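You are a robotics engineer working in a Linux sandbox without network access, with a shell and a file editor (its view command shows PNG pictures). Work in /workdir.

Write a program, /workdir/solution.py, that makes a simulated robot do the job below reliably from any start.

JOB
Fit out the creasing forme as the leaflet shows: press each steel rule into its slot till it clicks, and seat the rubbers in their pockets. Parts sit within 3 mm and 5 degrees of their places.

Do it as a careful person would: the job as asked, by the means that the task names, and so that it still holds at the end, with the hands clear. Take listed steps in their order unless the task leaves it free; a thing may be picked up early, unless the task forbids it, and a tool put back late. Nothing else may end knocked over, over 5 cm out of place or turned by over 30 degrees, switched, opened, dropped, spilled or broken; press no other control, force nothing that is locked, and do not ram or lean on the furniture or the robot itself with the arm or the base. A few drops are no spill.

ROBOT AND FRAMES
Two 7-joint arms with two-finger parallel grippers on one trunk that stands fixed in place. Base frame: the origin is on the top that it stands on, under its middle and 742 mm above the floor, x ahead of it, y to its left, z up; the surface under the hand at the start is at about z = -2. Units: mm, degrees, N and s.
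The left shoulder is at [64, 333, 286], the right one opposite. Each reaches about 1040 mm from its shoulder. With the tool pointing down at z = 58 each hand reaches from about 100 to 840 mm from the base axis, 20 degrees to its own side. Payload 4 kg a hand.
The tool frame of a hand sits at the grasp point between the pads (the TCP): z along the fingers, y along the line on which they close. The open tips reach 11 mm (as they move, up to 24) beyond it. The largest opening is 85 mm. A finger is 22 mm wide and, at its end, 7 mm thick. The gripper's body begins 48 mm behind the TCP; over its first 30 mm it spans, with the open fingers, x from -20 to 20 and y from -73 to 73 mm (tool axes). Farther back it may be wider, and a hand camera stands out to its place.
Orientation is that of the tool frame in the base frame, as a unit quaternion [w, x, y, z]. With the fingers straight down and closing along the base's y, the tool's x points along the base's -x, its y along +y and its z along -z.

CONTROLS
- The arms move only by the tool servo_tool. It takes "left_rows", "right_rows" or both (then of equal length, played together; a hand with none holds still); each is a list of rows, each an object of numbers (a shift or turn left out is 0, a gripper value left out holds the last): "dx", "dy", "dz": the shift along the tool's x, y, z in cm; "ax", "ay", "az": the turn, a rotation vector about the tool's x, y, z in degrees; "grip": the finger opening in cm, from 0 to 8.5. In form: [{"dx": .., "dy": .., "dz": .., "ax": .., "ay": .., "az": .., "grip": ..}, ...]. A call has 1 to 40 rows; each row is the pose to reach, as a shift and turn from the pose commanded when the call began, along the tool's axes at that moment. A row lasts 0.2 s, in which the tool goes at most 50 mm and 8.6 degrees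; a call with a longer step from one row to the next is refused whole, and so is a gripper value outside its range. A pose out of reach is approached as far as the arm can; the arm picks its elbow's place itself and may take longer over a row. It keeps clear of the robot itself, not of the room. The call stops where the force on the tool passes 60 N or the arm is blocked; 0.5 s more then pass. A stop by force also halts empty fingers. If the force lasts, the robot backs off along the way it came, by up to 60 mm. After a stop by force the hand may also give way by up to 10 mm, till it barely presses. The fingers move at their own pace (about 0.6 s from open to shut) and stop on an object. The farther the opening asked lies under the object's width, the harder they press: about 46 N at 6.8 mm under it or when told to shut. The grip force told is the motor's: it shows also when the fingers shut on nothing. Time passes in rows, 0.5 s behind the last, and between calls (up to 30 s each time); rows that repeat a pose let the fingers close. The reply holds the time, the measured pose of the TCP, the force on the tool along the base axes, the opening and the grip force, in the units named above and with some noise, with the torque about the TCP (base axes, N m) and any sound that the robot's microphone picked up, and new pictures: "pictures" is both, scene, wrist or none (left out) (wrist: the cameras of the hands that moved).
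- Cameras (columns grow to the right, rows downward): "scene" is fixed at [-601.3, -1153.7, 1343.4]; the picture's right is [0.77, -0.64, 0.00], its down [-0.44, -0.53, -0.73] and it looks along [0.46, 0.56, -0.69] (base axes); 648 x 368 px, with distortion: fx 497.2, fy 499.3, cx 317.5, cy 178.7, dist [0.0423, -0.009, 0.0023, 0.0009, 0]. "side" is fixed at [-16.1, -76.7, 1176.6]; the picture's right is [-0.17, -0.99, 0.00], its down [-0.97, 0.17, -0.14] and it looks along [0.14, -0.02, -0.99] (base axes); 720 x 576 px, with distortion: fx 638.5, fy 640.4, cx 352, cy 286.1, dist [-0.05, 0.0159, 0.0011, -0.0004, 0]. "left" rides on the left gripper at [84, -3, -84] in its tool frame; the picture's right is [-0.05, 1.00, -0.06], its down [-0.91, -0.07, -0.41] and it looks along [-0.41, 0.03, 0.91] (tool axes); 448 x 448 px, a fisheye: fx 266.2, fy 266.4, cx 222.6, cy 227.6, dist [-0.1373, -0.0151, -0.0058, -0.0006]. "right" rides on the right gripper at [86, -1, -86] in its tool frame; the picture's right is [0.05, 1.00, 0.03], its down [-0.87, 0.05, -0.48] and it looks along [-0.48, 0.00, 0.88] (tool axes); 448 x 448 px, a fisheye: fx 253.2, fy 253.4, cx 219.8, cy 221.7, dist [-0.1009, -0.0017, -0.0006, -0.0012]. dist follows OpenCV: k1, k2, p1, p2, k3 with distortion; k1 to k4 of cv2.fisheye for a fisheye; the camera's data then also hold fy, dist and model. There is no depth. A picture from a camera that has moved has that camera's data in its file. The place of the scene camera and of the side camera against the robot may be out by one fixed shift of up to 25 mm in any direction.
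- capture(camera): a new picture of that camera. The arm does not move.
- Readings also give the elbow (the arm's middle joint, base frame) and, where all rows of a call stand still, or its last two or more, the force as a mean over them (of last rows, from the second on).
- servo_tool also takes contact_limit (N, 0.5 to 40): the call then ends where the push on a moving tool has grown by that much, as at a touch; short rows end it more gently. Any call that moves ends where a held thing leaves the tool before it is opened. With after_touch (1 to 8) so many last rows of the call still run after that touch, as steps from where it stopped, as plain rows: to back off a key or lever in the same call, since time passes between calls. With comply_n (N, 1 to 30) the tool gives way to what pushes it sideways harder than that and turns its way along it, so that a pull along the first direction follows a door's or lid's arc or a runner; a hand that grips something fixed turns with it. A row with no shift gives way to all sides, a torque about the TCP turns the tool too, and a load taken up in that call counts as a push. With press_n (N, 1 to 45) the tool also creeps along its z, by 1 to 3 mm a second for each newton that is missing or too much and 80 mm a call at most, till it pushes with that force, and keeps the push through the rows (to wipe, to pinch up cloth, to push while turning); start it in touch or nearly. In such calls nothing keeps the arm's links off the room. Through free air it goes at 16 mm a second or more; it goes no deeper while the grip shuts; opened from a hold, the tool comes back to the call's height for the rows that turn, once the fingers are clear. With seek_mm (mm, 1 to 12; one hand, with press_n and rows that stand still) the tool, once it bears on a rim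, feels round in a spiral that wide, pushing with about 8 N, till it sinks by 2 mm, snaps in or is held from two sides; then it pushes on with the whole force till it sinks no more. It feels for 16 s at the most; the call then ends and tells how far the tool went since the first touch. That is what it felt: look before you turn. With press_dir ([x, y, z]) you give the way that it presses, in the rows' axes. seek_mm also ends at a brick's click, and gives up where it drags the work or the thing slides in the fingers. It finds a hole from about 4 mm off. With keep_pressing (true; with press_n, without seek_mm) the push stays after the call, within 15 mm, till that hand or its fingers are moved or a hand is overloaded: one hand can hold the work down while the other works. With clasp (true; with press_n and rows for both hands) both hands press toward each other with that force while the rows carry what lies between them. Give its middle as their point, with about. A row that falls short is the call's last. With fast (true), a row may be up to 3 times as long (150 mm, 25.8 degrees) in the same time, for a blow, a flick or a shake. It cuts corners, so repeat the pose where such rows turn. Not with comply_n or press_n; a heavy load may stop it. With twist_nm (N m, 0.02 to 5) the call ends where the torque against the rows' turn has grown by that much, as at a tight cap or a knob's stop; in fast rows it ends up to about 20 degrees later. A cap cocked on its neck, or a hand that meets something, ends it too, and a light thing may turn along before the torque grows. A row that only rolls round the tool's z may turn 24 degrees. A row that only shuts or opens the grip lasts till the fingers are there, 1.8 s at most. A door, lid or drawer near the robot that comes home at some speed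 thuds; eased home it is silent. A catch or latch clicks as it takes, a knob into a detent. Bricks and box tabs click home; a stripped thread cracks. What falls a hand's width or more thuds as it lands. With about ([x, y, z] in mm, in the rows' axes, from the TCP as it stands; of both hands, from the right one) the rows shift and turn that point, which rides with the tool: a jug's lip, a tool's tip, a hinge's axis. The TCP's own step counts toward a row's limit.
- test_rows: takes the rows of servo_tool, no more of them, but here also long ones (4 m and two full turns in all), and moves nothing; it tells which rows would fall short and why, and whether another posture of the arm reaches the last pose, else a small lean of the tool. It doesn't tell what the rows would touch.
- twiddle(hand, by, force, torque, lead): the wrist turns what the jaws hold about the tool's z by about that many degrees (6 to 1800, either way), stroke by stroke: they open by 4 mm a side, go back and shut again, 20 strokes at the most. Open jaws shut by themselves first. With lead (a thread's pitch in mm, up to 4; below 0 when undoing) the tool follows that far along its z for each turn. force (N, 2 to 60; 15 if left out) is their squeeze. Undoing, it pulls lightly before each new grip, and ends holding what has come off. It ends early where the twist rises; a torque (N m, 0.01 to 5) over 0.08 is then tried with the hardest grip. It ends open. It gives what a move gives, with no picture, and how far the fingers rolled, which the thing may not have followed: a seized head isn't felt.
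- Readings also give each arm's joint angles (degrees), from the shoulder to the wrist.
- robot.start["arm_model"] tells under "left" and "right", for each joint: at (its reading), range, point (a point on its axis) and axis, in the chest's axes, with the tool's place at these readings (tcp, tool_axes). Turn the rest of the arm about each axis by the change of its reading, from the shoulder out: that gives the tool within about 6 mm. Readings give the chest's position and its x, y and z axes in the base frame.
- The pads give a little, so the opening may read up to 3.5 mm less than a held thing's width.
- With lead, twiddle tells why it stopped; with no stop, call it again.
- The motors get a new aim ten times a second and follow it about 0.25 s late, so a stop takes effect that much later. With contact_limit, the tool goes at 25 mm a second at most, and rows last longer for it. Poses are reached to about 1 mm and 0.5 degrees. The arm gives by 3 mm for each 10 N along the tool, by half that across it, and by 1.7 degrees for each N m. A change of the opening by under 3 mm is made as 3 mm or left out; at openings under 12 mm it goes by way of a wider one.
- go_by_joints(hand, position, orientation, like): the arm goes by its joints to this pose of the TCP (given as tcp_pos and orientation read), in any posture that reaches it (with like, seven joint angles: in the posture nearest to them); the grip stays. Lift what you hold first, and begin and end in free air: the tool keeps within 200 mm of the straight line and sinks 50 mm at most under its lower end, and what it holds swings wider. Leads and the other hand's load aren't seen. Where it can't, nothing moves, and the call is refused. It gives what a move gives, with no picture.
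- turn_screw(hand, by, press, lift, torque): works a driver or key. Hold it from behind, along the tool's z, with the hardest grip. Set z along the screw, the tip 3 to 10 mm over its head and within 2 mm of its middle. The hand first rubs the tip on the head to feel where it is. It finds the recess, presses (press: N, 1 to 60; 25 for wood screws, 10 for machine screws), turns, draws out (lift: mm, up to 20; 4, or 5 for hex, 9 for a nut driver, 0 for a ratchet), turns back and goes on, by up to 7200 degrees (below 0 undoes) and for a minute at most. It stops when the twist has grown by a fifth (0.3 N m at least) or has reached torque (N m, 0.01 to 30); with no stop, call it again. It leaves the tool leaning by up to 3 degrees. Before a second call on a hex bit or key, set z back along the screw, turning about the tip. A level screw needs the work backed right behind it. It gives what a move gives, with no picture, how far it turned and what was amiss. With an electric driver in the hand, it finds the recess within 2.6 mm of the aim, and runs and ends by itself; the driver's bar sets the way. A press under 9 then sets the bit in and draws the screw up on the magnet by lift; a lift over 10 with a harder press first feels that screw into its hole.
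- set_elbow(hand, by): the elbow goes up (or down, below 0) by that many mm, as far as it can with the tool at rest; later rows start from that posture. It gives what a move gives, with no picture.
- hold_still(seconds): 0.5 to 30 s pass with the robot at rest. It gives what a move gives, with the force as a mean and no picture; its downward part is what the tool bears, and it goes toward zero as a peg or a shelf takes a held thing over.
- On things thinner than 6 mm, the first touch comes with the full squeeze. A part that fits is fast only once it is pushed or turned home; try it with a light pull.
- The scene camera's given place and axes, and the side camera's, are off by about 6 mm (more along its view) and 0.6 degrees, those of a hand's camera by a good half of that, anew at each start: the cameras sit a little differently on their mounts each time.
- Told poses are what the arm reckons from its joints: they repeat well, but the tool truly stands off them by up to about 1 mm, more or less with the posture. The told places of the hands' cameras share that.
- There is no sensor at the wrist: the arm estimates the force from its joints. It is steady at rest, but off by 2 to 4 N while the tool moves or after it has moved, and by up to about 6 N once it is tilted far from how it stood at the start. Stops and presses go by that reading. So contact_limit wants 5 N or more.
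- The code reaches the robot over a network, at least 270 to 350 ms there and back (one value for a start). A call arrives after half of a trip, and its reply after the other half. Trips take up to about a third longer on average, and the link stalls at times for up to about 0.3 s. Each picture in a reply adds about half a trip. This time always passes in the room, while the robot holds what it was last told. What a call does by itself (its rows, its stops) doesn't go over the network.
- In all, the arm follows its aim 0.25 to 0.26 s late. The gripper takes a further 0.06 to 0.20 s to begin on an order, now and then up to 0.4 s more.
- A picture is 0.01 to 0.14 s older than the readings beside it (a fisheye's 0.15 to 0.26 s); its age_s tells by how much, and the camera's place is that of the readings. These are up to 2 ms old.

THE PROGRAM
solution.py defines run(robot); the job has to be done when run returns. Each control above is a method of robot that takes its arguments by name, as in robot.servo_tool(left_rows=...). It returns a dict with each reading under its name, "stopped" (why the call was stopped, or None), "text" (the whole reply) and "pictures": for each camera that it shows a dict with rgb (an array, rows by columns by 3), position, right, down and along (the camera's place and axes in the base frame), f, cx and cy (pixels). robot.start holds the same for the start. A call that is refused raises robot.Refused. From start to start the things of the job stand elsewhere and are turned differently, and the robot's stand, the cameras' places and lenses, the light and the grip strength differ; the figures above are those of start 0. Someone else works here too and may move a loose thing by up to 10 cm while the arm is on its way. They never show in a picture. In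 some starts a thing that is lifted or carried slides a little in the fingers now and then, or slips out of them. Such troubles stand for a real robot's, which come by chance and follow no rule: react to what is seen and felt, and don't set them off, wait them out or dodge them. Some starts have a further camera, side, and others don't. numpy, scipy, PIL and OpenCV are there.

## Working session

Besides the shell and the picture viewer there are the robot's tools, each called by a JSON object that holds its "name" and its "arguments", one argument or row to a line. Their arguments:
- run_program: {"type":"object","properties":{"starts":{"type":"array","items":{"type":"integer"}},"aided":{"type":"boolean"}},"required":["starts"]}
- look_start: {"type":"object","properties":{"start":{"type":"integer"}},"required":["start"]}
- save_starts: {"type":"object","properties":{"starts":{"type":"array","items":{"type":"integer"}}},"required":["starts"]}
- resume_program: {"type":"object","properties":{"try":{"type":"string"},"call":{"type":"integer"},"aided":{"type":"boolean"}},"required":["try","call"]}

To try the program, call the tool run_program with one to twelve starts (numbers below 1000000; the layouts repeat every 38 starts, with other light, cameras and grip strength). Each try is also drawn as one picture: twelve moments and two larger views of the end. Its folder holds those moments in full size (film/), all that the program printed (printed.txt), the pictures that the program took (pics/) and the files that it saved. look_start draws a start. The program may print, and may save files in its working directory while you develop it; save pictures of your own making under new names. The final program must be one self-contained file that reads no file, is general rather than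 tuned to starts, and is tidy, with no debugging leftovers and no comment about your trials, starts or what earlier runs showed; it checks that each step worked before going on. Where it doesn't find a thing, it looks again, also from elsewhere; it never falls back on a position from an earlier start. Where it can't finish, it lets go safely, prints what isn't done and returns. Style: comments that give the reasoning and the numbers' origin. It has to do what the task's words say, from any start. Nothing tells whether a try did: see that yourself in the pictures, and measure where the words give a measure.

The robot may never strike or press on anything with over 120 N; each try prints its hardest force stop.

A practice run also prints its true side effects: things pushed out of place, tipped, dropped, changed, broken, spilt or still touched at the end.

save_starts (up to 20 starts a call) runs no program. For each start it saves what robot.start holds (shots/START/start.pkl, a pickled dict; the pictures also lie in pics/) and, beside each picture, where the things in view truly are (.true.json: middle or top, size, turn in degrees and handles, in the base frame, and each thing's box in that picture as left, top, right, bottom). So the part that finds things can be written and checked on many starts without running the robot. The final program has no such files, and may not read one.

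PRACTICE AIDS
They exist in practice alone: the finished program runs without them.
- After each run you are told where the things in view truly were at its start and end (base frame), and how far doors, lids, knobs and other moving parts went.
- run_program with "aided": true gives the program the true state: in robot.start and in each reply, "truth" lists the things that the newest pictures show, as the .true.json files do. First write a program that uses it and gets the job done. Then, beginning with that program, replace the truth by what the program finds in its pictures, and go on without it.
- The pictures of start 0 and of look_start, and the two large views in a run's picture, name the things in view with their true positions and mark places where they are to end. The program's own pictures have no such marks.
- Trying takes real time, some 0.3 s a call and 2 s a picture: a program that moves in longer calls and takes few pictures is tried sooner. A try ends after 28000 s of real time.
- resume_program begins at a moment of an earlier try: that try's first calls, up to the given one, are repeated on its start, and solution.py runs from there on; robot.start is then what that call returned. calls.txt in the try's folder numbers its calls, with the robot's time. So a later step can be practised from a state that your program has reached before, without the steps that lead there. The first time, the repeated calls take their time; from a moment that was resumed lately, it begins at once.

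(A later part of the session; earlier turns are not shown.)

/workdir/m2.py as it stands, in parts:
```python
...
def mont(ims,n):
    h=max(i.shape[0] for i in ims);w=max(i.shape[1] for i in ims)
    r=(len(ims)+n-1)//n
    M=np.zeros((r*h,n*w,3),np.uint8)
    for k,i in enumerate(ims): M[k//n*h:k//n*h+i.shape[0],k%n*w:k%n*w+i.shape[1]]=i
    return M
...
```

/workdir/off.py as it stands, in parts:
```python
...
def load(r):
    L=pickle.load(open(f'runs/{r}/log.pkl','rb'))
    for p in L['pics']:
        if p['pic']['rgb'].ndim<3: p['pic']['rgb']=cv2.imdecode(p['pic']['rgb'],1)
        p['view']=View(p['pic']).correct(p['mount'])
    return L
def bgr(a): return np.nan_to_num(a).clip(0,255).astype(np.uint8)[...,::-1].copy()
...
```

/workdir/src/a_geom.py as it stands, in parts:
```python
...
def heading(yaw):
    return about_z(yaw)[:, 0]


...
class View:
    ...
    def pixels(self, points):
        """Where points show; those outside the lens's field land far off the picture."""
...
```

```bash
cd /workdir; sed -E 's/ +/ /g' runs/017_start3/log.txt | grep -v -E "route|leg<leg|__init" | cut -c1-170
```

```text
 1 392.0 r leg<travel<go_easiest [328.1 1.9 160.9] y135.0 t15 g 85.1 F [-0.9 2.2 1.1] 
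 2 picture 0 look_at 
 3 394.3 r grip<rescue [328.2 1.6 161.2] y135.0 t15 g 34.7 F [-0.7 2.1 1. ] 
 4 398.1 r leg<travel<go_easiest [305.1 62.5 95.7] y-137.2 t0 g 34.7 F [0. 0.2 0.8] 
 5 399.6 r move<settle<rescue [304.9 62.1 41.5] y-137.2 t0 g 34.7 F [ 1.5 -0.2 -0.1] 
 6 402.1 r move<rescue [305.1 62.3 35.1] y-137.2 t0 g 34.7 F [ 0.5 -1.5 0.5] stopped in row 9 (right hand): the force on the tool changed by as muc 
# touch [-0.36 0.15 -0.53]
 7 403.5 r grip<rescue [305.7 62.6 35.9] y-136.8 t0 g 24.3 F [ 0.3 -0.1 2.2] 
 8 406.8 r move<rescue [305.4 61.5 104.9] y-137.3 t0 g 24.3 F [ 1.3 0.6 -2.1] 
 9 picture 1 rescue HELD mediu [26.11 0.34 22.92] yaw 0 tilt 90
# meeting (np.float64(0.42588336330226384), array([ 19.94, 40.81, -15.05, 92.56, -23.32, 68.98, 112.7 ]), array([-25.28, 60.23, -11.24, 110.38, -49.02, 82.61, 39.67]))
 10 409.6 l grip<rescue [156.6 712.9 453. ] y75.8 t0 g 13.6 F [-0.6 -1.2 0.3] 
 11 413.0 r leg<travel<rescue [329.9 -0.5 150.1] y128.9 t37 g 24.3 F [-1. 0.2 -0.9] 
 14 picture 2 rescue 
 15 422.9 l move<settle<rescue [327.7 72.2 147.3] y-14.6 t84 g 13.6 F [-3. -1.5 0. ] 
 16 425.5 l move<settle<rescue [319.7 48.9 145.1] y-14.6 t84 g 13.6 F [-3.1 -1.4 -0.7] 
 17 picture 3 rescue HELD mediu [26.81 0.06 22.67] yaw 1 tilt 79
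 18 428.1 l grip<rescue [319.9 49.2 145. ] y-14.4 t84 g 1.9 F [-4.5 -1. -2. ] 
 19 429.6 r grip<rescue [329.9 -0.3 149.8] y128.9 t37 g 39.2 F [-1. 0.5 -0.4] 
 20 432.8 r move<rescue [408.8 -59.9 201.5] y128.9 t37 g 39.2 F [-1.5 2.2 0.7] 
 21 picture 4 rescue HELD mediu [-7.78 -0.49 29.66] yaw -37 tilt 79
 24 447.0 l leg<travel<put [467.9 88.6 211.7] y-98.6 t37 g 1.9 F [-1.8 -1.5 -0.2] 
 25 448.8 l leg<travel<put [444.5 124.8 101.7] y-88.3 t30 g 1.9 F [-0.6 -1.1 1. ] 
 26 picture 5 put<rescue HELD mediu [-7.65 0.71 28.74] yaw 0 tilt 179
# SEAT (98, 84, 90) [-0.52 0.21 0. ] 101
 27 452.0 l move<settle<put [444.3 124.6 57.6] y-88.3 t30 g 1.9 F [ 0.1 -0.3 0.5] 
 28 picture 6 put<rescue HELD mediu [-8.27 0.51 29.42] yaw 0 tilt 179
 29 457.4 l move<put<rescue [444.3 124.6 41.6] y-88.4 t30 g 1.9 F [-1. -1.1 0.7] stopped in row 19 (left hand): the force on the tool changed by as muc 
# SHORT first medium -0.27228063236741207 [-0.03 -0.02 0.3 ]
 30 459.2 l press<put<rescue [444.3 124.5 41.4] y-88.6 t30 g 2.4 F [-4.5 0.2 18.3] 
# SHORT press 20 -0.4722806323674149
 31 461.0 l press<put<rescue [444.3 124.6 41.3] y-88.7 t30 g 2.4 F [-6.8 2.5 31.7] 
# SHORT press 32 -0.5722806323674163
 32 462.8 l press<put<rescue [444.4 124.4 38.6] y-88.6 t31 g 2.4 F [-8.2 2.7 45. ] 
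# SHORT press 45 -3.272280632367412
!! no snap (98, 84, 90)
 33 465.2 l grip<put<rescue [444.4 124.6 38.9] y-88.5 t31 g 14.1 F [ 0.5 -1.3 0.8] 
 34 466.9 l move<put<rescue [444.8 124.4 38.8] y-88.4 t30 g 14.4 F [ 0. -0.4 11.1] 
 35 469.1 l move<put<rescue [443.7 124. 97.5] y-87.9 t30 g 14.1 F [-1.2 0.3 0.4] 
 40 picture 7 look_at 
```

```bash
cd /workdir && grep -B1 -A3 "press 45" runs/011_start5/log.txt | sed -E 's/ +/ /g' | cut -c1-150; cat > v4.py <<'E'
from off import *
ims=[]
def rect(v,c,yaw,z=None):
    A,B=np.meshgrid(np.arange(-55,55,.25),np.arange(25,-25,-.25))
    P=np.array(c,float)+A[...,None]*heading(yaw)+B[...,None]*heading(yaw+90)
    at=v.pixels(P).astype(np.float32);im=cv2.remap(v.rgb,at,None,cv2.INTER_CUBIC);m=im[90:110,200:240].mean()
    ims.append(bgr((im-m)*1.8+128))
L=load('017_start3');rect(L['pics'][0]['view'],(286,44,14),-137);rect(L['pics'][1]['view'],(286,44,83),-137)
L=load('013_start3')
for k in(-9,-8): rect(L['pics'][k]['view'],(286,44,14),-137)
for k in(-6,-5): rect(L['pics'][k]['view'],(400,-17,14),-52)
for k in(-12,-11,-10): rect(L['pics'][k]['view'],(482,257,-5),15)
for k in(-3,-2,-1): rect(L['pics'][k]['view'],(422,-330,-5),-107)
cv2.imwrite('v/a.png',mont(ims,4))
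E
python3 v4.py
```

```text
 104 239.4 r press<put<_run_code [350. -9.7 37.5] y-0.5 t0 g 1.9 F [-7.3 -8.6 42.3] snap
# SHORT press 45 0.5504500803753203
 105 241.2 r grip<put<_run_code [350.1 -10.1 37.5] y-0.5 t0 g 13.9 F [ 0.3 0. -0.3] 
 106 242.8 r move<put<_run_code [350.7 -9.7 34.6] y-0.5 t0 g 13.9 F [-0.5 1.4 6.3] 
 107 245.0 r move<put<_run_code [350.6 -9.8 95. ] y-0.5 t0 g 13.9 F [ 1.1 -0.5 0.4] 
--
 265 566.0 l press<put<_run_code [300.7 -96.6 39.7] y-91.4 t11 g 1.9 F [-4.8 14.8 44.3] snap
# SHORT press 45 0.4159296070225693
 266 567.8 l grip<put<_run_code [300.7 -96.6 39.6] y-91.3 t11 g 13.9 F [3.2 1.2 0.5] 
 267 569.4 l move<put<_run_code [301.3 -97.2 36.5] y-91.3 t11 g 13.9 F [1.1 1.9 9.1] 
 268 571.6 l move<put<_run_code [301.2 -97.9 95.8] y-91.0 t10 g 13.9 F [0.1 1.1 0.1] 
```

View /workdir/v/a.png

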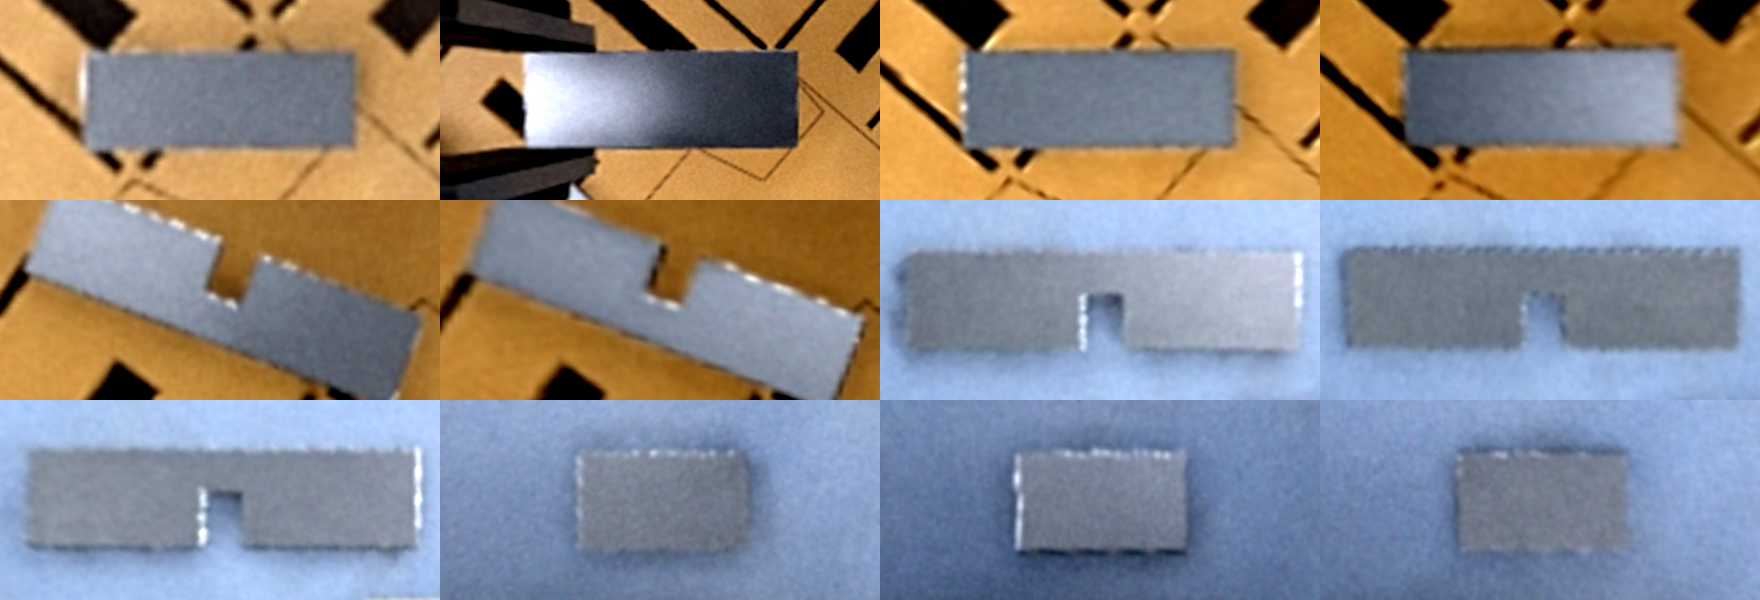

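```bash
cd /workdir && ls && wc -l src/*.py dbg.py && cat build.sh && cat src/a_geom.py src/b_forme.py
```

```text
__pycache__
base.py
build.sh
dbg.py
e1.py
e2.py
e2lib.py
e3.py
e4.py
e5.py
layouts.pkl
lib.py
m1.py
m2.py
m3.py
m4.py
m5.py
m6.py
m7.py
mk_layouts.py
mkstate.py
off.py
pics
pre.py
runs
shots
solution.py
src
start0
state.py
t_fit.py
t_kin.py
t_leaf.py
t_leaf2.py
t_out.py
t_plan.py
t_spot.py
t_things.py
v
v1.py
v2.py
v3.py
v4.py
vp.py
x1.py
x2.py
x3.py
xb.sh
  172 src/a_geom.py
  166 src/b_forme.py
   56 src/c1_leaflet.py
  127 src/c2_parts.py
   98 src/d_kin.py
  214 src/e_arm.py
  166 src/f_cell.py
   80 src/g_plan.py
  109 src/h_job.py
   37 dbg.py
 1225 total
cat src/a_geom.py dbg.py src/[b-z]*.py > solution.py; python3 -m py_compile solution.py
import itertools

import cv2
import numpy as np
from scipy import ndimage
from scipy.optimize import least_squares
from scipy.spatial.transform import Rotation

UP = np.array([0.0, 0.0, 1.0])


class Trouble(Exception):
    """A step didn't work out."""


# ---------------------------------------------------------------- geometry

def turn(vector):
    """Rotation matrix of a rotation vector in degrees."""
    return Rotation.from_rotvec(np.asarray(vector, float), degrees=True).as_matrix()


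def turn_of(matrix):
    """Rotation vector, in degrees, of a rotation matrix."""
    return Rotation.from_matrix(matrix).as_rotvec(degrees=True)


def about_z(yaw):
    c, s = np.cos(np.radians(yaw)), np.sin(np.radians(yaw))
    return np.array([[c, -s, 0.0], [s, c, 0.0], [0.0, 0.0, 1.0]])


def heading(yaw):
    return about_z(yaw)[:, 0]


def yaw_of(vector):
    return np.degrees(np.arctan2(vector[1], vector[0]))


def wrap(angle, period=360.0):
    return (angle + period / 2) % period - period / 2


def norm(vector):
    return np.linalg.norm(vector, axis=-1)


class View:
    """A picture with its lens and its place (axes: columns right, down, along)."""

    def __init__(self, picture):
        self.rgb = picture["rgb"].astype(np.float32)
        self.focal = np.array([picture["f"], picture.get("fy", picture["f"])])
        self.centre = np.array([picture["cx"], picture["cy"]])
        self.dist = np.r_[picture.get("dist", []), np.zeros(5)]
        self.fisheye = picture.get("model") == "fisheye"
        self.told_place = self.place = np.array(picture["position"], float)
        axes = np.array([picture["right"], picture["down"], picture["along"]], float).T
        self.told_axes = self.axes = Rotation.from_matrix(axes).as_matrix()

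    def correct(self, mount):
        """Applies the camera's error on its bracket: shift and turn in its own axes."""
        self.place = self.told_place + self.told_axes @ mount[:3]
        self.axes = self.told_axes @ turn(mount[3:])
        return self

    def pixels(self, points):
        """Where points show; those outside the lens's field land far off the picture."""
        x, y, z = np.moveaxis((np.asarray(points) - self.place) @ self.axes, -1, 0)
        k = self.dist
        radius = np.hypot(x, y) + 1e-9
        angle = np.arctan2(radius, z)
        if self.fisheye:
            a2 = angle ** 2
            gain = angle * (1 + a2 * (k[0] + a2 * (k[1] + a2 * (k[2] + a2 * k[3])))) / radius
            u, v = x * gain, y * gain
        else:
            a, b = x / np.maximum(z, 1e-3), y / np.maximum(z, 1e-3)
            r2 = a * a + b * b
            gain = 1 + r2 * (k[0] + r2 * (k[1] + r2 * k[4]))
            u = a * gain + 2 * k[2] * a * b + k[3] * (r2 + 2 * a * a)
            v = b * gain + k[2] * (r2 + 2 * b * b) + 2 * k[3] * a * b
        inside = angle < (1.08 if self.fisheye else 0.9)
        return np.where(inside[..., None], np.stack([u, v], -1) * self.focal + self.centre, -1e3)

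    def sample(self, points, image=None):
        """The picture's values at points in space; NaN where it doesn't show them."""
        image = self.rgb if image is None else image
        at = self.pixels(points).astype(np.float32)
        flat = at.reshape(-1, at.shape[-2], 2)
        values = cv2.remap(image, flat, None, cv2.INTER_LINEAR, borderValue=(np.nan,) * 4)
        return values.reshape(at.shape[:-1] + image.shape[2:])

    def grain(self, points, direction):
        """Millimetres per pixel at points, along a direction."""
        return 1 / np.maximum(norm(self.pixels(points + direction) - self.pixels(points)), 0.05)


class Box:
    """A cuboid: a part, a rack or an obstacle."""

    def __init__(self, centre, axes, size, kind=None):
        self.centre, self.axes, self.size = np.array(centre, float), axes, np.array(size, float)
        self.kind = kind
        self.yaw = yaw_of(axes[:, 0])
        self.top = self.centre[2] + abs(axes[2]) @ self.size / 2

    def local(self, points):
        return (points - self.centre) @ self.axes

    def distance(self, points):
        """Distance from the surface, below zero inside."""
        beyond = abs(self.local(points)) - self.size / 2
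        return norm(np.maximum(beyond, 0)) + np.minimum(beyond.max(-1), 0)

    def hides(self, eye, points, margin=0.0):
        """Whether the sight lines from the eye to the points pass through the box."""
        start, way = self.local(eye), (points - eye) @ self.axes + 1e-9
        edge = np.sign(way) * (self.size / 2 + margin)
        enter, leave = ((-edge - start) / way).max(-1), ((edge - start) / way).min(-1)
        return np.maximum(enter, 0) < np.minimum(leave, 1)

    def moved(self, shift, yaw=0.0):
        return Box(self.centre + shift, about_z(yaw) @ self.axes, self.size, self.kind)


class Rod:
    """A cylinder with round ends, as an obstacle."""

    def __init__(self, start, end, radius):
        self.start, self.way, self.radius = np.array(start, float), np.subtract(end, start), radius

    def distance(self, points):
        share = np.clip((points - self.start) @ self.way / (self.way @ self.way), 0, 1)
        return norm(points - self.start - share[..., None] * self.way) - self.radius


def plan_grid(z, step, xs=(-80, 1080), ys=(-850, 850)):
    """Points of a level plane; by default all of the bench that the hands reach."""
    x, y = np.meshgrid(np.arange(*xs, step), np.arange(*ys, step), indexing="ij")
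    return np.stack([x, y, np.full(x.shape, z)], -1)


def blobs(mask, grid, least, most):
    """The grid points of each connected patch whose number of cells is in the range."""
    labels, _ = ndimage.label(mask)
    patches = (grid[cut][labels[cut] == n] for n, cut in enumerate(ndimage.find_objects(labels), 1))
    return [points for points in patches if least <= len(points) <= most]


def steepest(profiles):
    """For each row, where it rises most (to a fraction of a sample) and its slope there."""
    slopes = ndimage.gaussian_filter1d(profiles, 2.5, axis=1, order=1, mode="nearest")
    last = slopes.shape[1] - 1
    peak = np.clip(slopes.argmax(1), 1, last - 1)
    before, top, after = (slopes[np.arange(len(slopes)), peak + k] for k in (-1, 0, 1))
    fraction = np.clip(0.5 * (before - after) / np.minimum(before - 2 * top + after, -1e-6), -1, 1)
    return peak + fraction, top * ((peak > 2) & (peak < last - 2))


def robust_fit(misses, spread, noise=0.4):
    """The change, of about the given spreads, that best removes misses in spite of outliers."""
    spread = np.array(spread, float)

    def terms(x, tolerance):
        miss = misses(x * spread) / tolerance
        return np.r_[np.sign(miss) * np.sqrt(np.log1p(miss ** 2)), x]
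    x = np.zeros(len(spread))
    for tolerance in (5 * noise, noise):
        x = least_squares(terms, x, args=(tolerance,), xtol=1e-4, ftol=1e-5).x
    return x * spread


# ---------------------------------------------------------------- the forme

# The kit at its nominal size, in mm; one common scale, measured on the forme, applies to all.
# The forme is a carton blank with panels 72 and 48 wide and 100 high. Its origin is the middle
# of the third long slot from the left, on the top face, x along that slot towards the leaflet.
SIZE = {"long": (92, 2, 23.3), "medium": (64, 2, 23.3), "short": (40, 2, 23.3),
        "red": (50, 12, 16), "green": (36, 12, 16)}
SEATS = {"long": [(0, y, 0) for y in (120, 48, 0, -72)],
         "medium": [(98, 84, 90), (50, 84, 90), (-50, -36, 90), (-98, -36, 90)],
         "short": [(50, 24, 90), (-50, 24, 90), (50, -96, 90), (-50, -96, 90)],
         "red": [(0, y, 0) for y in (84, 24, -36, -96)],
         "green": [(74, 84, 90), (-74, -36, 90)]}
RULES, RUBBERS = ("long", "medium", "short"), ("red", "green")  # the leaflet's steps 2 to 6
BOARD_THICKNESS, SLOT_DEPTH, POCKET_DEPTH = 18.0, 12.0, 3.0


def forme_probes():
    """Places where two facing edges of an opening can be measured: one row for each pair."""
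    rows = []
    for kind, seats in SEATS.items():
        width = SIZE[kind][1] + 0.7
        for seat in seats:
            along, across = heading(seat[2]), heading(seat[2] + 90)
            # A bridge parts each long slot in two.
            pieces = [(25.1, 42.8), (-25.1, 42.8)] if kind == "long" else [(0, SIZE[kind][0] + 0.8)]
            for shift, length in pieces:
                middle = np.r_[seat[:2], 0] + shift * along
                rows.append((seat, middle, along, length / 2, 0.2 * width * across))
                for step in np.linspace(6 - length / 2, length / 2 - 6, int(length // 10)):
                    rows.append((seat, middle + step * along, across, width / 2, 4 * along))
    seats, *columns = zip(*rows)
    return (seats, *map(np.array, columns))


PROBE_SEAT, PROBE_MIDDLE, PROBE_NORMAL, PROBE_HALF, PROBE_BREADTH = forme_probes()


class Forme:
    def __init__(self, pose):
        self.pose = np.array(pose, float)
        self.origin, self.yaw, self.scale = self.pose[:3], self.pose[3], self.pose[4]
        self.table = self.origin[2] - BOARD_THICKNESS * self.scale

    def point(self, x, y, z=0.0):
        return self.origin + self.scale * about_z(self.yaw) @ [x, y, z]

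    def size(self, kind):
        return self.scale * np.array(SIZE[kind], float)

    def boxes(self):
        """The board, and the steel plate with its bolts that shows at both ends."""
        axes = about_z(self.yaw)
        return [Box(self.point(0, 4.5, -9), axes, self.scale * np.array([252, 292, 18])),
                Box(self.point(0, 4.5, -15), axes, self.scale * np.array([240, 314, 6]))]

    def seated(self, kind, seat):
        """Where a part is when it is home in a seat."""
        depth = SLOT_DEPTH if kind in RULES else POCKET_DEPTH
        return Box(self.point(*seat[:2], SIZE[kind][2] / 2 - depth),
                   about_z(self.yaw + seat[2]), self.size(kind), kind)

    def measure(self, view, reach, filled=()):
        """Finds the openings' edges within reach (mm) of where this pose puts them.

        Edges count only in facing pairs at the right distance: that cancels the bias of blur
        and rejects whatever stands in front. Gives probe numbers, camera rays and mm per pixel.
        """
        axes = about_z(self.yaw)
        middle = self.origin + self.scale * PROBE_MIDDLE @ axes.T
        normal, half = PROBE_NORMAL @ axes.T, PROBE_HALF * self.scale
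        breadth = np.linspace(-1, 1, 9)[:, None, None, None] * (PROBE_BREADTH @ axes.T)[:, None]
        grain = view.grain(middle, normal)
        step = (reach + 2 * grain) / 20
        offsets = half[:, None] + np.arange(-20, 21) * step[:, None]
        grey = view.rgb @ np.float32([0.6, 0.4, 0.0])
        good, found = grain < 2.5, []
        for sign in (1, -1):
            points = middle[:, None] + sign * offsets[..., None] * normal[:, None] + breadth
            profile = np.nan_to_num(view.sample(points, grey)).mean(0)
            index, slope = steepest(profile)
            wood = np.percentile(profile[:, -1], 75)
            good &= (slope * grain / step > 0.08 * wood) & (profile[:, -1] > 0.55 * wood)
            found.append(half + (index - 20) * step)
        good &= abs(found[0] + found[1] - 2 * half) < 0.6 + 1.2 * grain
        ends = np.stack([middle + found[0][:, None] * normal, middle - found[1][:, None] * normal], 1)
        good &= [seat not in filled for seat in PROBE_SEAT]
        return np.flatnonzero(good), (ends[good] - view.place) @ view.axes, grain[good]

    def misses(self, view, measured):
        """By how many pixels the measured openings miss this pose."""
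        probes, rays, grain = measured
        rays = rays @ view.axes.T
        points = (view.place + rays * (self.origin[2] - view.place[2]) / rays[..., 2:]).mean(1)
        local = (points - self.origin) @ about_z(self.yaw) - self.scale * PROBE_MIDDLE[probes]
        return (local * PROBE_NORMAL[probes]).sum(1) / grain

    def fitted(self, view, spread, reaches, filled=()):
        """The pose that suits one picture, each of its values held to this one by a spread."""
        forme = self
        for reach in reaches:
            measured = forme.measure(view, reach, filled)
            change = robust_fit(lambda x: Forme(self.pose + x).misses(view, measured), spread)
            forme = Forme(self.pose + change)
        return forme


def spot_forme(view):
    """The forme's pose from the pattern of its six pockets in one picture, or None."""
    grid = plan_grid(13.0, 2.0)
    plan = np.nan_to_num(view.sample(grid))
    wood = cv2.morphologyEx(plan, cv2.MORPH_CLOSE, np.ones((13, 13)))
    dark = (plan[..., 0] < 0.6 * wood[..., 0]) & (wood[..., 0] > 1.15 * wood[..., 2])
    dark = ndimage.binary_opening(dark, np.ones((3, 3)))  # removes the slots
    spots = np.array([complex(*points.mean(0)[:2]) for points in blobs(dark, grid, 60, 260)])
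    pockets = np.array([complex(*seat[:2]) for kind in RUBBERS for seat in SEATS[kind]])
    # As complex numbers, turn and scale are one factor. Five pockets also match the wrong way
    # round, so the slots have the last word.
    tried, best, most = set(), None, 45
    for (a, b), i in itertools.product(itertools.permutations(spots, 2), range(3)):
        factor = (b - a) / (pockets[i + 1] - pockets[i])
        if not 0.85 < abs(factor) < 1.17:
            continue
        apart = abs(a + factor * (pockets - pockets[i])[:, None] - spots)
        match = np.where(apart.min(1) < 7, apart.argmin(1), -1)
        if (match >= 0).sum() < 4 or tuple(match) in tried:
            continue
        tried.add(tuple(match))
        factor, origin = np.polyfit(pockets[match >= 0], spots[match[match >= 0]], 1)
        forme = Forme([origin.real, origin.imag, 13.0, np.angle(factor, True), abs(factor)])
        forme = forme.fitted(view, [3, 3, 0.1, 1, 0.02], (3, 1.5))
        count = len(forme.measure(view, 1.5)[0])
        if count > most:
            best, most = forme, count
    return best


def calibrate(views, forme, height_spread):
    """Solves for a hand camera's mounting error and the forme's pose together.

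    Pictures from different places and turns of the hand only agree for the right mounting.
    """
    # Mounting spreads are the stated ones: about 3.5 mm (more along the view) and 0.35 degrees.
    spread = [3.5, 3.5, 5, 0.35, 0.35, 0.35, 10, 10, height_spread, 2, 0.03]
    change = np.zeros(11)
    for first in (True, False):
        guess, measured = Forme(forme.pose + change[6:]), []
        for view in views:
            view.correct(change[:6])
            own = spot_forme(view) if first else guess
            if own is not None and abs(wrap(own.yaw - forme.yaw)) < 10:
                own = own.fitted(view, [1, 1, 1, 0.2, 0.002], (2.5,))
                measured.append((view, own.measure(view, 1.5)))
        if not measured:
            raise Trouble("the hand's camera doesn't find the forme")

        def misses(x):
            return np.concatenate([Forme(forme.pose + x[6:]).misses(view.correct(x[:6]), edges)
                                   for view, edges in measured])
        change = robust_fit(misses, spread)
    left = misses(change)
    debug("calibration", change, len(left), np.median(abs(left)), [len(e[0]) for v, e in measured])
    if (abs(left) < 0.7).sum() < 200:
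        raise Trouble("the hand's pictures of the forme don't agree")
    return change[:6], Forme(forme.pose + change[6:])
```

```bash
cd /workdir && cat src/c1_leaflet.py src/c2_parts.py src/d_kin.py
```

```text
# ---------------------------------------------------------------- the leaflet

# The leaflet leans back at 60 degrees behind the forme. At nominal size its face is 446 by 330,
# and its eight tan drawings lie at these places (to the right of its middle, and up the face).
DRAWINGS = np.array([(-160, 222), (-53, 207), (54, 205), (162, 207),
                     (-160, 64), (-53, 64), (55, 78), (162, 73)], float)


def warmth(rgb):
    """Above zero for wood and red rubber, below for the bluish bench, whatever the brightness."""
    return (rgb[..., 0] - rgb[..., 2]) / (rgb[..., 0] + rgb[..., 2] + 12)


def leaflet_points(forme, poses, spots):
    """Spots of the face for rows of poses: foot x, y and yaw in the forme's axes, and scale."""
    x, y, yaw, scale = np.moveaxis(poses, -1, 0)[..., None]
    level = x + 1j * y + scale * np.exp(1j * np.radians(yaw)) * (spots[:, 1] / 2 - 1j * spots[:, 0])
    points = np.stack([level.real, level.imag, scale * spots[:, 1] * np.sin(np.pi / 3)], -1)
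    return forme.point(0, 0, -BOARD_THICKNESS) + points @ about_z(forme.yaw).T


def find_leaflet(views, forme):
    """Boxes that fill out the leaflet's stand, or None; the first one is its face."""
    ring = np.array([(np.cos(a), np.sin(a)) for a in np.arange(6) * np.pi / 3])
    spots = (DRAWINGS[:, None] + np.vstack([ring * [18, 11], ring * [50, 42]])).reshape(-1, 2)
    maps = [(view, cv2.GaussianBlur(warmth(view.rgb), (0, 0), 1.5)) for view in views]

    def drawings_seen(poses):
        """A drawing counts by how much warmer it is than the paper all round it."""
        points, total = leaflet_points(forme, poses, spots), 0
        for view, warm in maps:
            values = view.sample(points, warm).reshape(len(poses), len(DRAWINGS), 2, -1)
            inner, outer = values[:, :, 0], values[:, :, 1]
            contrast = inner.mean(-1) - outer.mean(-1) - outer.std(-1) - inner.std(-1) / 2
            total += np.nan_to_num(contrast).clip(0, 0.3) / 0.15
        return np.sqrt(total).sum(1)
    # A random search that narrows in on its best draws.
    chance = np.random.default_rng(0)
    poses = chance.uniform([120, -170, -22, 0.8], [290, 170, 22, 1.2], (2500, 4))
    for spread in (1, 0.7, 0.5, 0.3, 0.2, 0.1, 0.05):
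        best = poses[np.argsort(-drawings_seen(poses))[:15]]
        scatter = spread * chance.normal(0, [12, 12, 3, 0.04], (300, 4))
        poses = np.vstack([best, np.repeat(best, 20, 0) + scatter])
    debug("leaflet", best[0], drawings_seen(best[:1]))
    if drawings_seen(best[:1])[0] < 6:
        return None
    scale, level = best[0, 3], about_z(forme.yaw + best[0, 2])
    foot, middle = leaflet_points(forme, best[0], np.array([(0, 0), (0, 165)]))
    face = Box(middle + level @ [3, 0, 0], level @ turn([0, 30, 0]), [6, 446 * scale, 330 * scale])
    # Behind the face: the foot plate, 210 deep, and the ribs on it, as steps.
    steps = [((105, 0, 4), (210, 446, 8)), ((130, 0, 40), (160, 420, 80)),
             ((160, 0, 85), (100, 420, 170)), ((175, 0, 125), (50, 420, 250))]
    return [face] + [Box(foot + scale * level @ centre, level, scale * np.array(size))
                     for centre, size in steps]


# ---------------------------------------------------------------- racks and loose parts

# The two wooden racks at nominal size, and where the rules stand in them.
RACK_SIZE = {"long rack": (120, 140, 16), "mixed rack": (164, 144, 16)}
RACK_SLOTS = {"long rack": [("long", 0, y) for y in (-51, -17, 17, 51)],
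              "mixed rack": [(kind, x, y) for kind, x in (("medium", 36), ("short", -50))
                             for y in (-54, -18, 18, 54)]}
RACK_FLOOR = 7.3  # height of a racked rule's foot over the bench


def tint(rgb, kind):
    """A hue measure that is highest on this kind of thing, and the brightness it was divided by."""
    red, green, blue = np.moveaxis(rgb, -1, 0)
    own, other = {"red": (red, green), "green": (green, np.maximum(red, blue))}.get(kind, (red, blue))
    brightness = (own + other + 12) / (1.5 if kind == "green" else 1)  # the green is a dull one
    return np.stack([(own - other) / brightness, brightness], -1)


def outline(box, eye):
    """Points along the box's outline as seen from the eye, and the way out of it at each."""
    points, normals = [], []
    facing = box.local(eye)
    for k, s, t in itertools.product(range(3), (-1, 1), (-1, 1)):
        i, j = (k + 1) % 3, (k + 2) % 3
        if (s * facing[i] > box.size[i] / 2) == (t * facing[j] > box.size[j] / 2):
            continue
        out = s * box.size[i] / 2 * box.axes[:, i] + t * box.size[j] / 2 * box.axes[:, j]
        sight = box.centre + out - eye
        normal = np.cross(box.axes[:, k], sight / norm(sight))
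        count = int(np.sqrt(box.size[k]) * norm(normal) * 1.5)
        for share in (np.arange(count) + 0.5) / max(count, 1) - 0.5:
            points.append(box.centre + out + 0.8 * share * box.size[k] * box.axes[:, k])
            normals.append(normal / norm(normal) * np.sign(normal @ out))
    return np.array(points), np.array(normals)


def fit_outline(view, box, screens=(), reaches=(7, 4, 2, 2)):
    """Shifts and turns a box on its support until its outline lies on its colour's edge.

    Also gives the share of the outline, where no screen hides it, that was found there.
    """
    colour, found = tint(view.rgb, box.kind), 0.0
    for reach in reaches:
        points, normals = outline(box, view.place)
        grain = view.grain(points, normals)
        step = (reach + 2 * grain) / 20
        probes = points[:, None] + (np.arange(-20, 21) * step[:, None])[..., None] * normals[:, None]
        hue, brightness = np.moveaxis(np.nan_to_num(view.sample(probes, colour)), -1, 0)
        shown = brightness.all(1)
        for screen in screens:
            shown &= ~screen.hides(view.place, points, 0.7)
        index, slope = steepest(-hue)
        good = shown & (slope * grain / step > 0.025)
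        if good.sum() < 0.4 * len(good):
            return box, 0.0
        # The hue tells which edge it is, but leans to its darker side; the amount of colour doesn't.
        fine = steepest((hue[:, -4:].mean(1, keepdims=True) - hue) * brightness)[0]
        offset = (index - 20) * step + np.clip((fine - index) * step, -grain, grain)
        # Blur moves all of a colour edge outwards or inwards alike: the fourth unknown.
        effect = np.c_[normals[:, :2], np.radians(np.cross(points - box.centre, normals)[:, 2]), grain]

        def misses(x):
            return ((offset - effect @ x) / grain)[good]
        change = robust_fit(misses, [reach, reach, 3 * reach, 0.2])
        box = box.moved(np.r_[change[:2], 0], change[2])
        found = (abs(misses(change)) < 0.8).sum() / max(shown.sum(), 0.7 * len(shown))
    box.bloat = change[3]  # debug
    return box, found * (abs(change[3]) < 1.3)


def racked_rules(rack):
    """The rules of a full rack."""
    scale = rack.size[2] / RACK_SIZE[rack.kind][2]
    height = RACK_FLOOR + (SIZE["long"][2] - RACK_SIZE[rack.kind][2]) / 2
    return [Box(rack.centre + scale * rack.axes @ [x, y, height], rack.axes,
                scale * np.array(SIZE[kind]), kind) for kind, x, y in RACK_SLOTS[rack.kind]]


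def patch_box(points, forme, size, kind):
    """A box of a nominal size on the bench, lengthwise in the rectangle round a patch."""
    (x, y), sides, angle = cv2.minAreaRect(points[:, :2].astype(np.float32))
    size = forme.scale * np.array(size)
    axes = about_z(angle + 90 * (sides[0] < sides[1]))
    return Box([x, y, forme.table + size[2] / 2], axes, size, kind)


def lines_between(view, rack):
    """How much shows where only the medium rules' slots reach: tells the mixed rack's ends apart."""
    rows = [y for kind, _, y in RACK_SLOTS["mixed rack"] if kind == "medium"]
    spots = np.array([[(x, y + side, 8) for x in range(8, 28, 3) for y in rows] for side in (0, -12, 12)])
    red = np.nan_to_num(view.sample(rack.centre + rack.size[2] / 16 * spots @ rack.axes.T))[..., 0]
    return np.mean(abs(np.log((red[0] + 5) / (red[1:].mean(0) + 5))))


def spot_racks(view, forme, screens):
    """The racks that a picture shows, each with the share of its outline that was found."""
    grid = plan_grid(forme.table + 11, 2.5)
    mask = view.sample(grid, cv2.GaussianBlur(warmth(view.rgb), (0, 0), 0.8)) > 0.17
    for screen in screens:
        mask[mask] = ~screen.hides(view.place, grid[mask], 3)
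    # Filling covers the rules; opening drops a rubber that touches the rack.
    mask = ndimage.binary_fill_holes(ndimage.binary_closing(mask)).astype(np.uint8)
    mask = cv2.morphologyEx(mask, cv2.MORPH_OPEN, cv2.getStructuringElement(cv2.MORPH_ELLIPSE, (17, 17)))
    found = []
    for points in blobs(mask, grid, 1700, 6000):
        rack, share = max((fit_outline(view, patch_box(points, forme, size, kind).moved(0, yaw), screens)
                           for kind, size in RACK_SIZE.items() for yaw in (0, 90)), key=lambda fit: fit[1])
        if share > 0.75:
            found.append((max(rack, rack.moved(0, 180), key=lambda box: lines_between(view, box)), share))
    return found


def spot_rubbers(view, forme, screens):
    """The same for the rubbers that lie on the bench."""
    grid, found = plan_grid(forme.table + 11, 2.5), []
    for kind, least in (("red", 0.27), ("green", 0.1)):
        hue = np.nan_to_num(view.sample(grid, cv2.GaussianBlur(tint(view.rgb, kind)[..., 0], (0, 0), 0.8)))
        ground = cv2.morphologyEx(hue, cv2.MORPH_OPEN, np.ones((17, 17)))
        peak = cv2.dilate(hue, np.ones((7, 7)))
        mask = (2 * hue > peak + ground) & (peak - ground > 0.13) & (peak > least)
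        for points in blobs(mask, grid, 40, 500):
            guess = patch_box(points, forme, SIZE[kind], kind)
            if not any(screen.hides(view.place, guess.centre + 6 * UP) for screen in screens):
                found.append(fit_outline(view, guess, screens))
    return [(rubber, share) for rubber, share in found if share > 0.65]


# ---------------------------------------------------------------- the arms

# Link lengths and joint ranges as robot.start["arm_model"] gives them. The right arm is the
# mirror image of the left, so one set of formulae serves both.
SHOULDER = np.array([60.0, 330.0, 285.5])
UPPER_ARM, FOREARM, WRIST_TO_TCP = 420.8, 314.3, 309.4
SHOULDER_OFFSET, ELBOW_OFFSET = 11.8, -12.8
JOINT_MAX = np.array([175.0, 126, 175, 145, 175, 117, 175])
JOINT_MIN = np.array([-175.0, -126, -175, 2, -175, -117, -175])
MIRROR = {"left": np.eye(3), "right": np.diag([1.0, -1.0, 1.0])}
OTHER = {"left": "right", "right": "left"}
FINGERS_DOWN = np.diag([1.0, -1.0, -1.0])


def tool_axes(yaw, pitch=0.0, roll=0.0):
    """Fingers down with the camera's side facing yaw; pitch leans the wrist away from it."""
    return about_z(yaw) @ FINGERS_DOWN @ turn([roll, 0, 0]) @ turn([0, pitch, 0])


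def tip_reach(opening):
    """How far the tips lie beyond the TCP: a 57 mm swing link gives the stated 24 and 11 mm."""
    return 57 * np.sqrt(1 - (opening / 114 - 0.103) ** 2) - 32.7


def tips_at(point, yaw, pitch=0.0, roll=0.0, opening=0.0):
    """The tool pose that brings the fingers' ends down to a point; a leaning one dips a corner."""
    corner = -11 * np.sign(pitch)
    middle = corner * min(1.0, abs(pitch) / 40) ** 2  # of the lowest 8 mm of the pad
    axes = tool_axes(yaw, pitch, roll)
    lift = (middle - corner) * np.sin(np.radians(pitch))
    return point + lift * UP - axes @ [middle, 0, tip_reach(opening)], axes


def joint_turns(axis, angles):
    """Rotation matrices about y (1) or z (2) for an array of angles."""
    i, j = (axis + 1) % 3, (axis + 2) % 3
    out = np.zeros(np.shape(angles) + (3, 3))
    out[..., axis, axis] = 1
    out[..., i, i] = out[..., j, j] = np.cos(np.radians(angles))
    out[..., j, i] = np.sin(np.radians(angles))
    out[..., i, j] = -out[..., j, i]
    return out


def forward(side, joints):
    """Elbow, wrist, TCP and tool axes for rows of joint angles."""
    q = np.moveaxis(np.asarray(joints, float), -1, 0)
    upper = joint_turns(2, -q[0]) @ joint_turns(1, q[1])
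    fore = upper @ joint_turns(2, q[2]) @ joint_turns(1, q[3])
    tool = fore @ joint_turns(2, q[4]) @ joint_turns(1, q[5]) @ joint_turns(2, q[6] + 180)
    elbow = SHOULDER + upper @ [0, SHOULDER_OFFSET, UPPER_ARM]
    wrist = elbow + fore @ [0, ELBOW_OFFSET, FOREARM]
    tcp = wrist + WRIST_TO_TCP * tool[..., 2]
    mirror = MIRROR[side]
    return elbow @ mirror, wrist @ mirror, tcp @ mirror, mirror @ tool @ mirror


def aim(frames, direction, sign):
    """The turns about z and then y that bring the z of frames onto a direction."""
    x, y, z = np.einsum("nij,ni->jn", frames, direction)
    swing = np.degrees(np.arctan2(sign * y, sign * x))
    bend = sign * np.degrees(np.arctan2(np.hypot(x, y), z))
    return swing, bend, frames @ joint_turns(2, swing) @ joint_turns(1, bend)


# Every posture is an elbow swivel (0 is straight up) with a choice of shoulder and wrist side.
SWIVEL, SHOULDER_SIDE, WRIST_SIDE = np.array(list(itertools.product(
    (-65, -50, -35, -22, -10, 10, 22, 35, 50, 65), (1, -1), (1, -1))), float).T


def postures(side, position, axes):
    """Joint angles for a tool pose, one row for each posture; ranges aren't checked here."""
    mirror = MIRROR[side]
    tool = np.broadcast_to(mirror @ axes @ mirror, (len(SWIVEL), 3, 3))
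    goal = (position - WRIST_TO_TCP * axes[:, 2]) @ mirror - SHOULDER
    swivel = np.radians(SWIVEL)[:, None]
    span = np.broadcast_to(goal, (len(SWIVEL), 3))
    for _ in range(3):  # The links' small sideways offsets are taken up by iteration.
        length = norm(span)[:, None]
        way = span / length
        across = np.cross(UP, way)
        across /= norm(across)[:, None] + 1e-9
        cos = np.clip((UPPER_ARM ** 2 + length ** 2 - FOREARM ** 2) / (2 * UPPER_ARM * length), -1, 1)
        out = np.cos(swivel) * np.cross(way, across) + np.sin(swivel) * across
        elbow = UPPER_ARM * (cos * way + np.sqrt(1 - cos ** 2) * out)
        q1, q2, upper = aim(np.broadcast_to(np.eye(3), tool.shape), elbow, SHOULDER_SIDE)
        q3, q4, fore = aim(upper, span - elbow, 1)
        span = goal - SHOULDER_OFFSET * upper[..., 1] - ELBOW_OFFSET * fore[..., 1]
    q5, q6, hand = aim(fore, tool[..., 2], WRIST_SIDE)
    q7 = aim(hand, tool[..., 0], -1)[0]
    return np.stack([-q1, q2, q3, q4, q5, q6, q7], -1)


def joint_room(joints):
    """Degrees left to each joint's nearer end; a nearly straight elbow counts as at its end."""
    return np.minimum(JOINT_MAX - joints, joints - JOINT_MIN - [0, 0, 0, 12, 0, 0, 0])
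```

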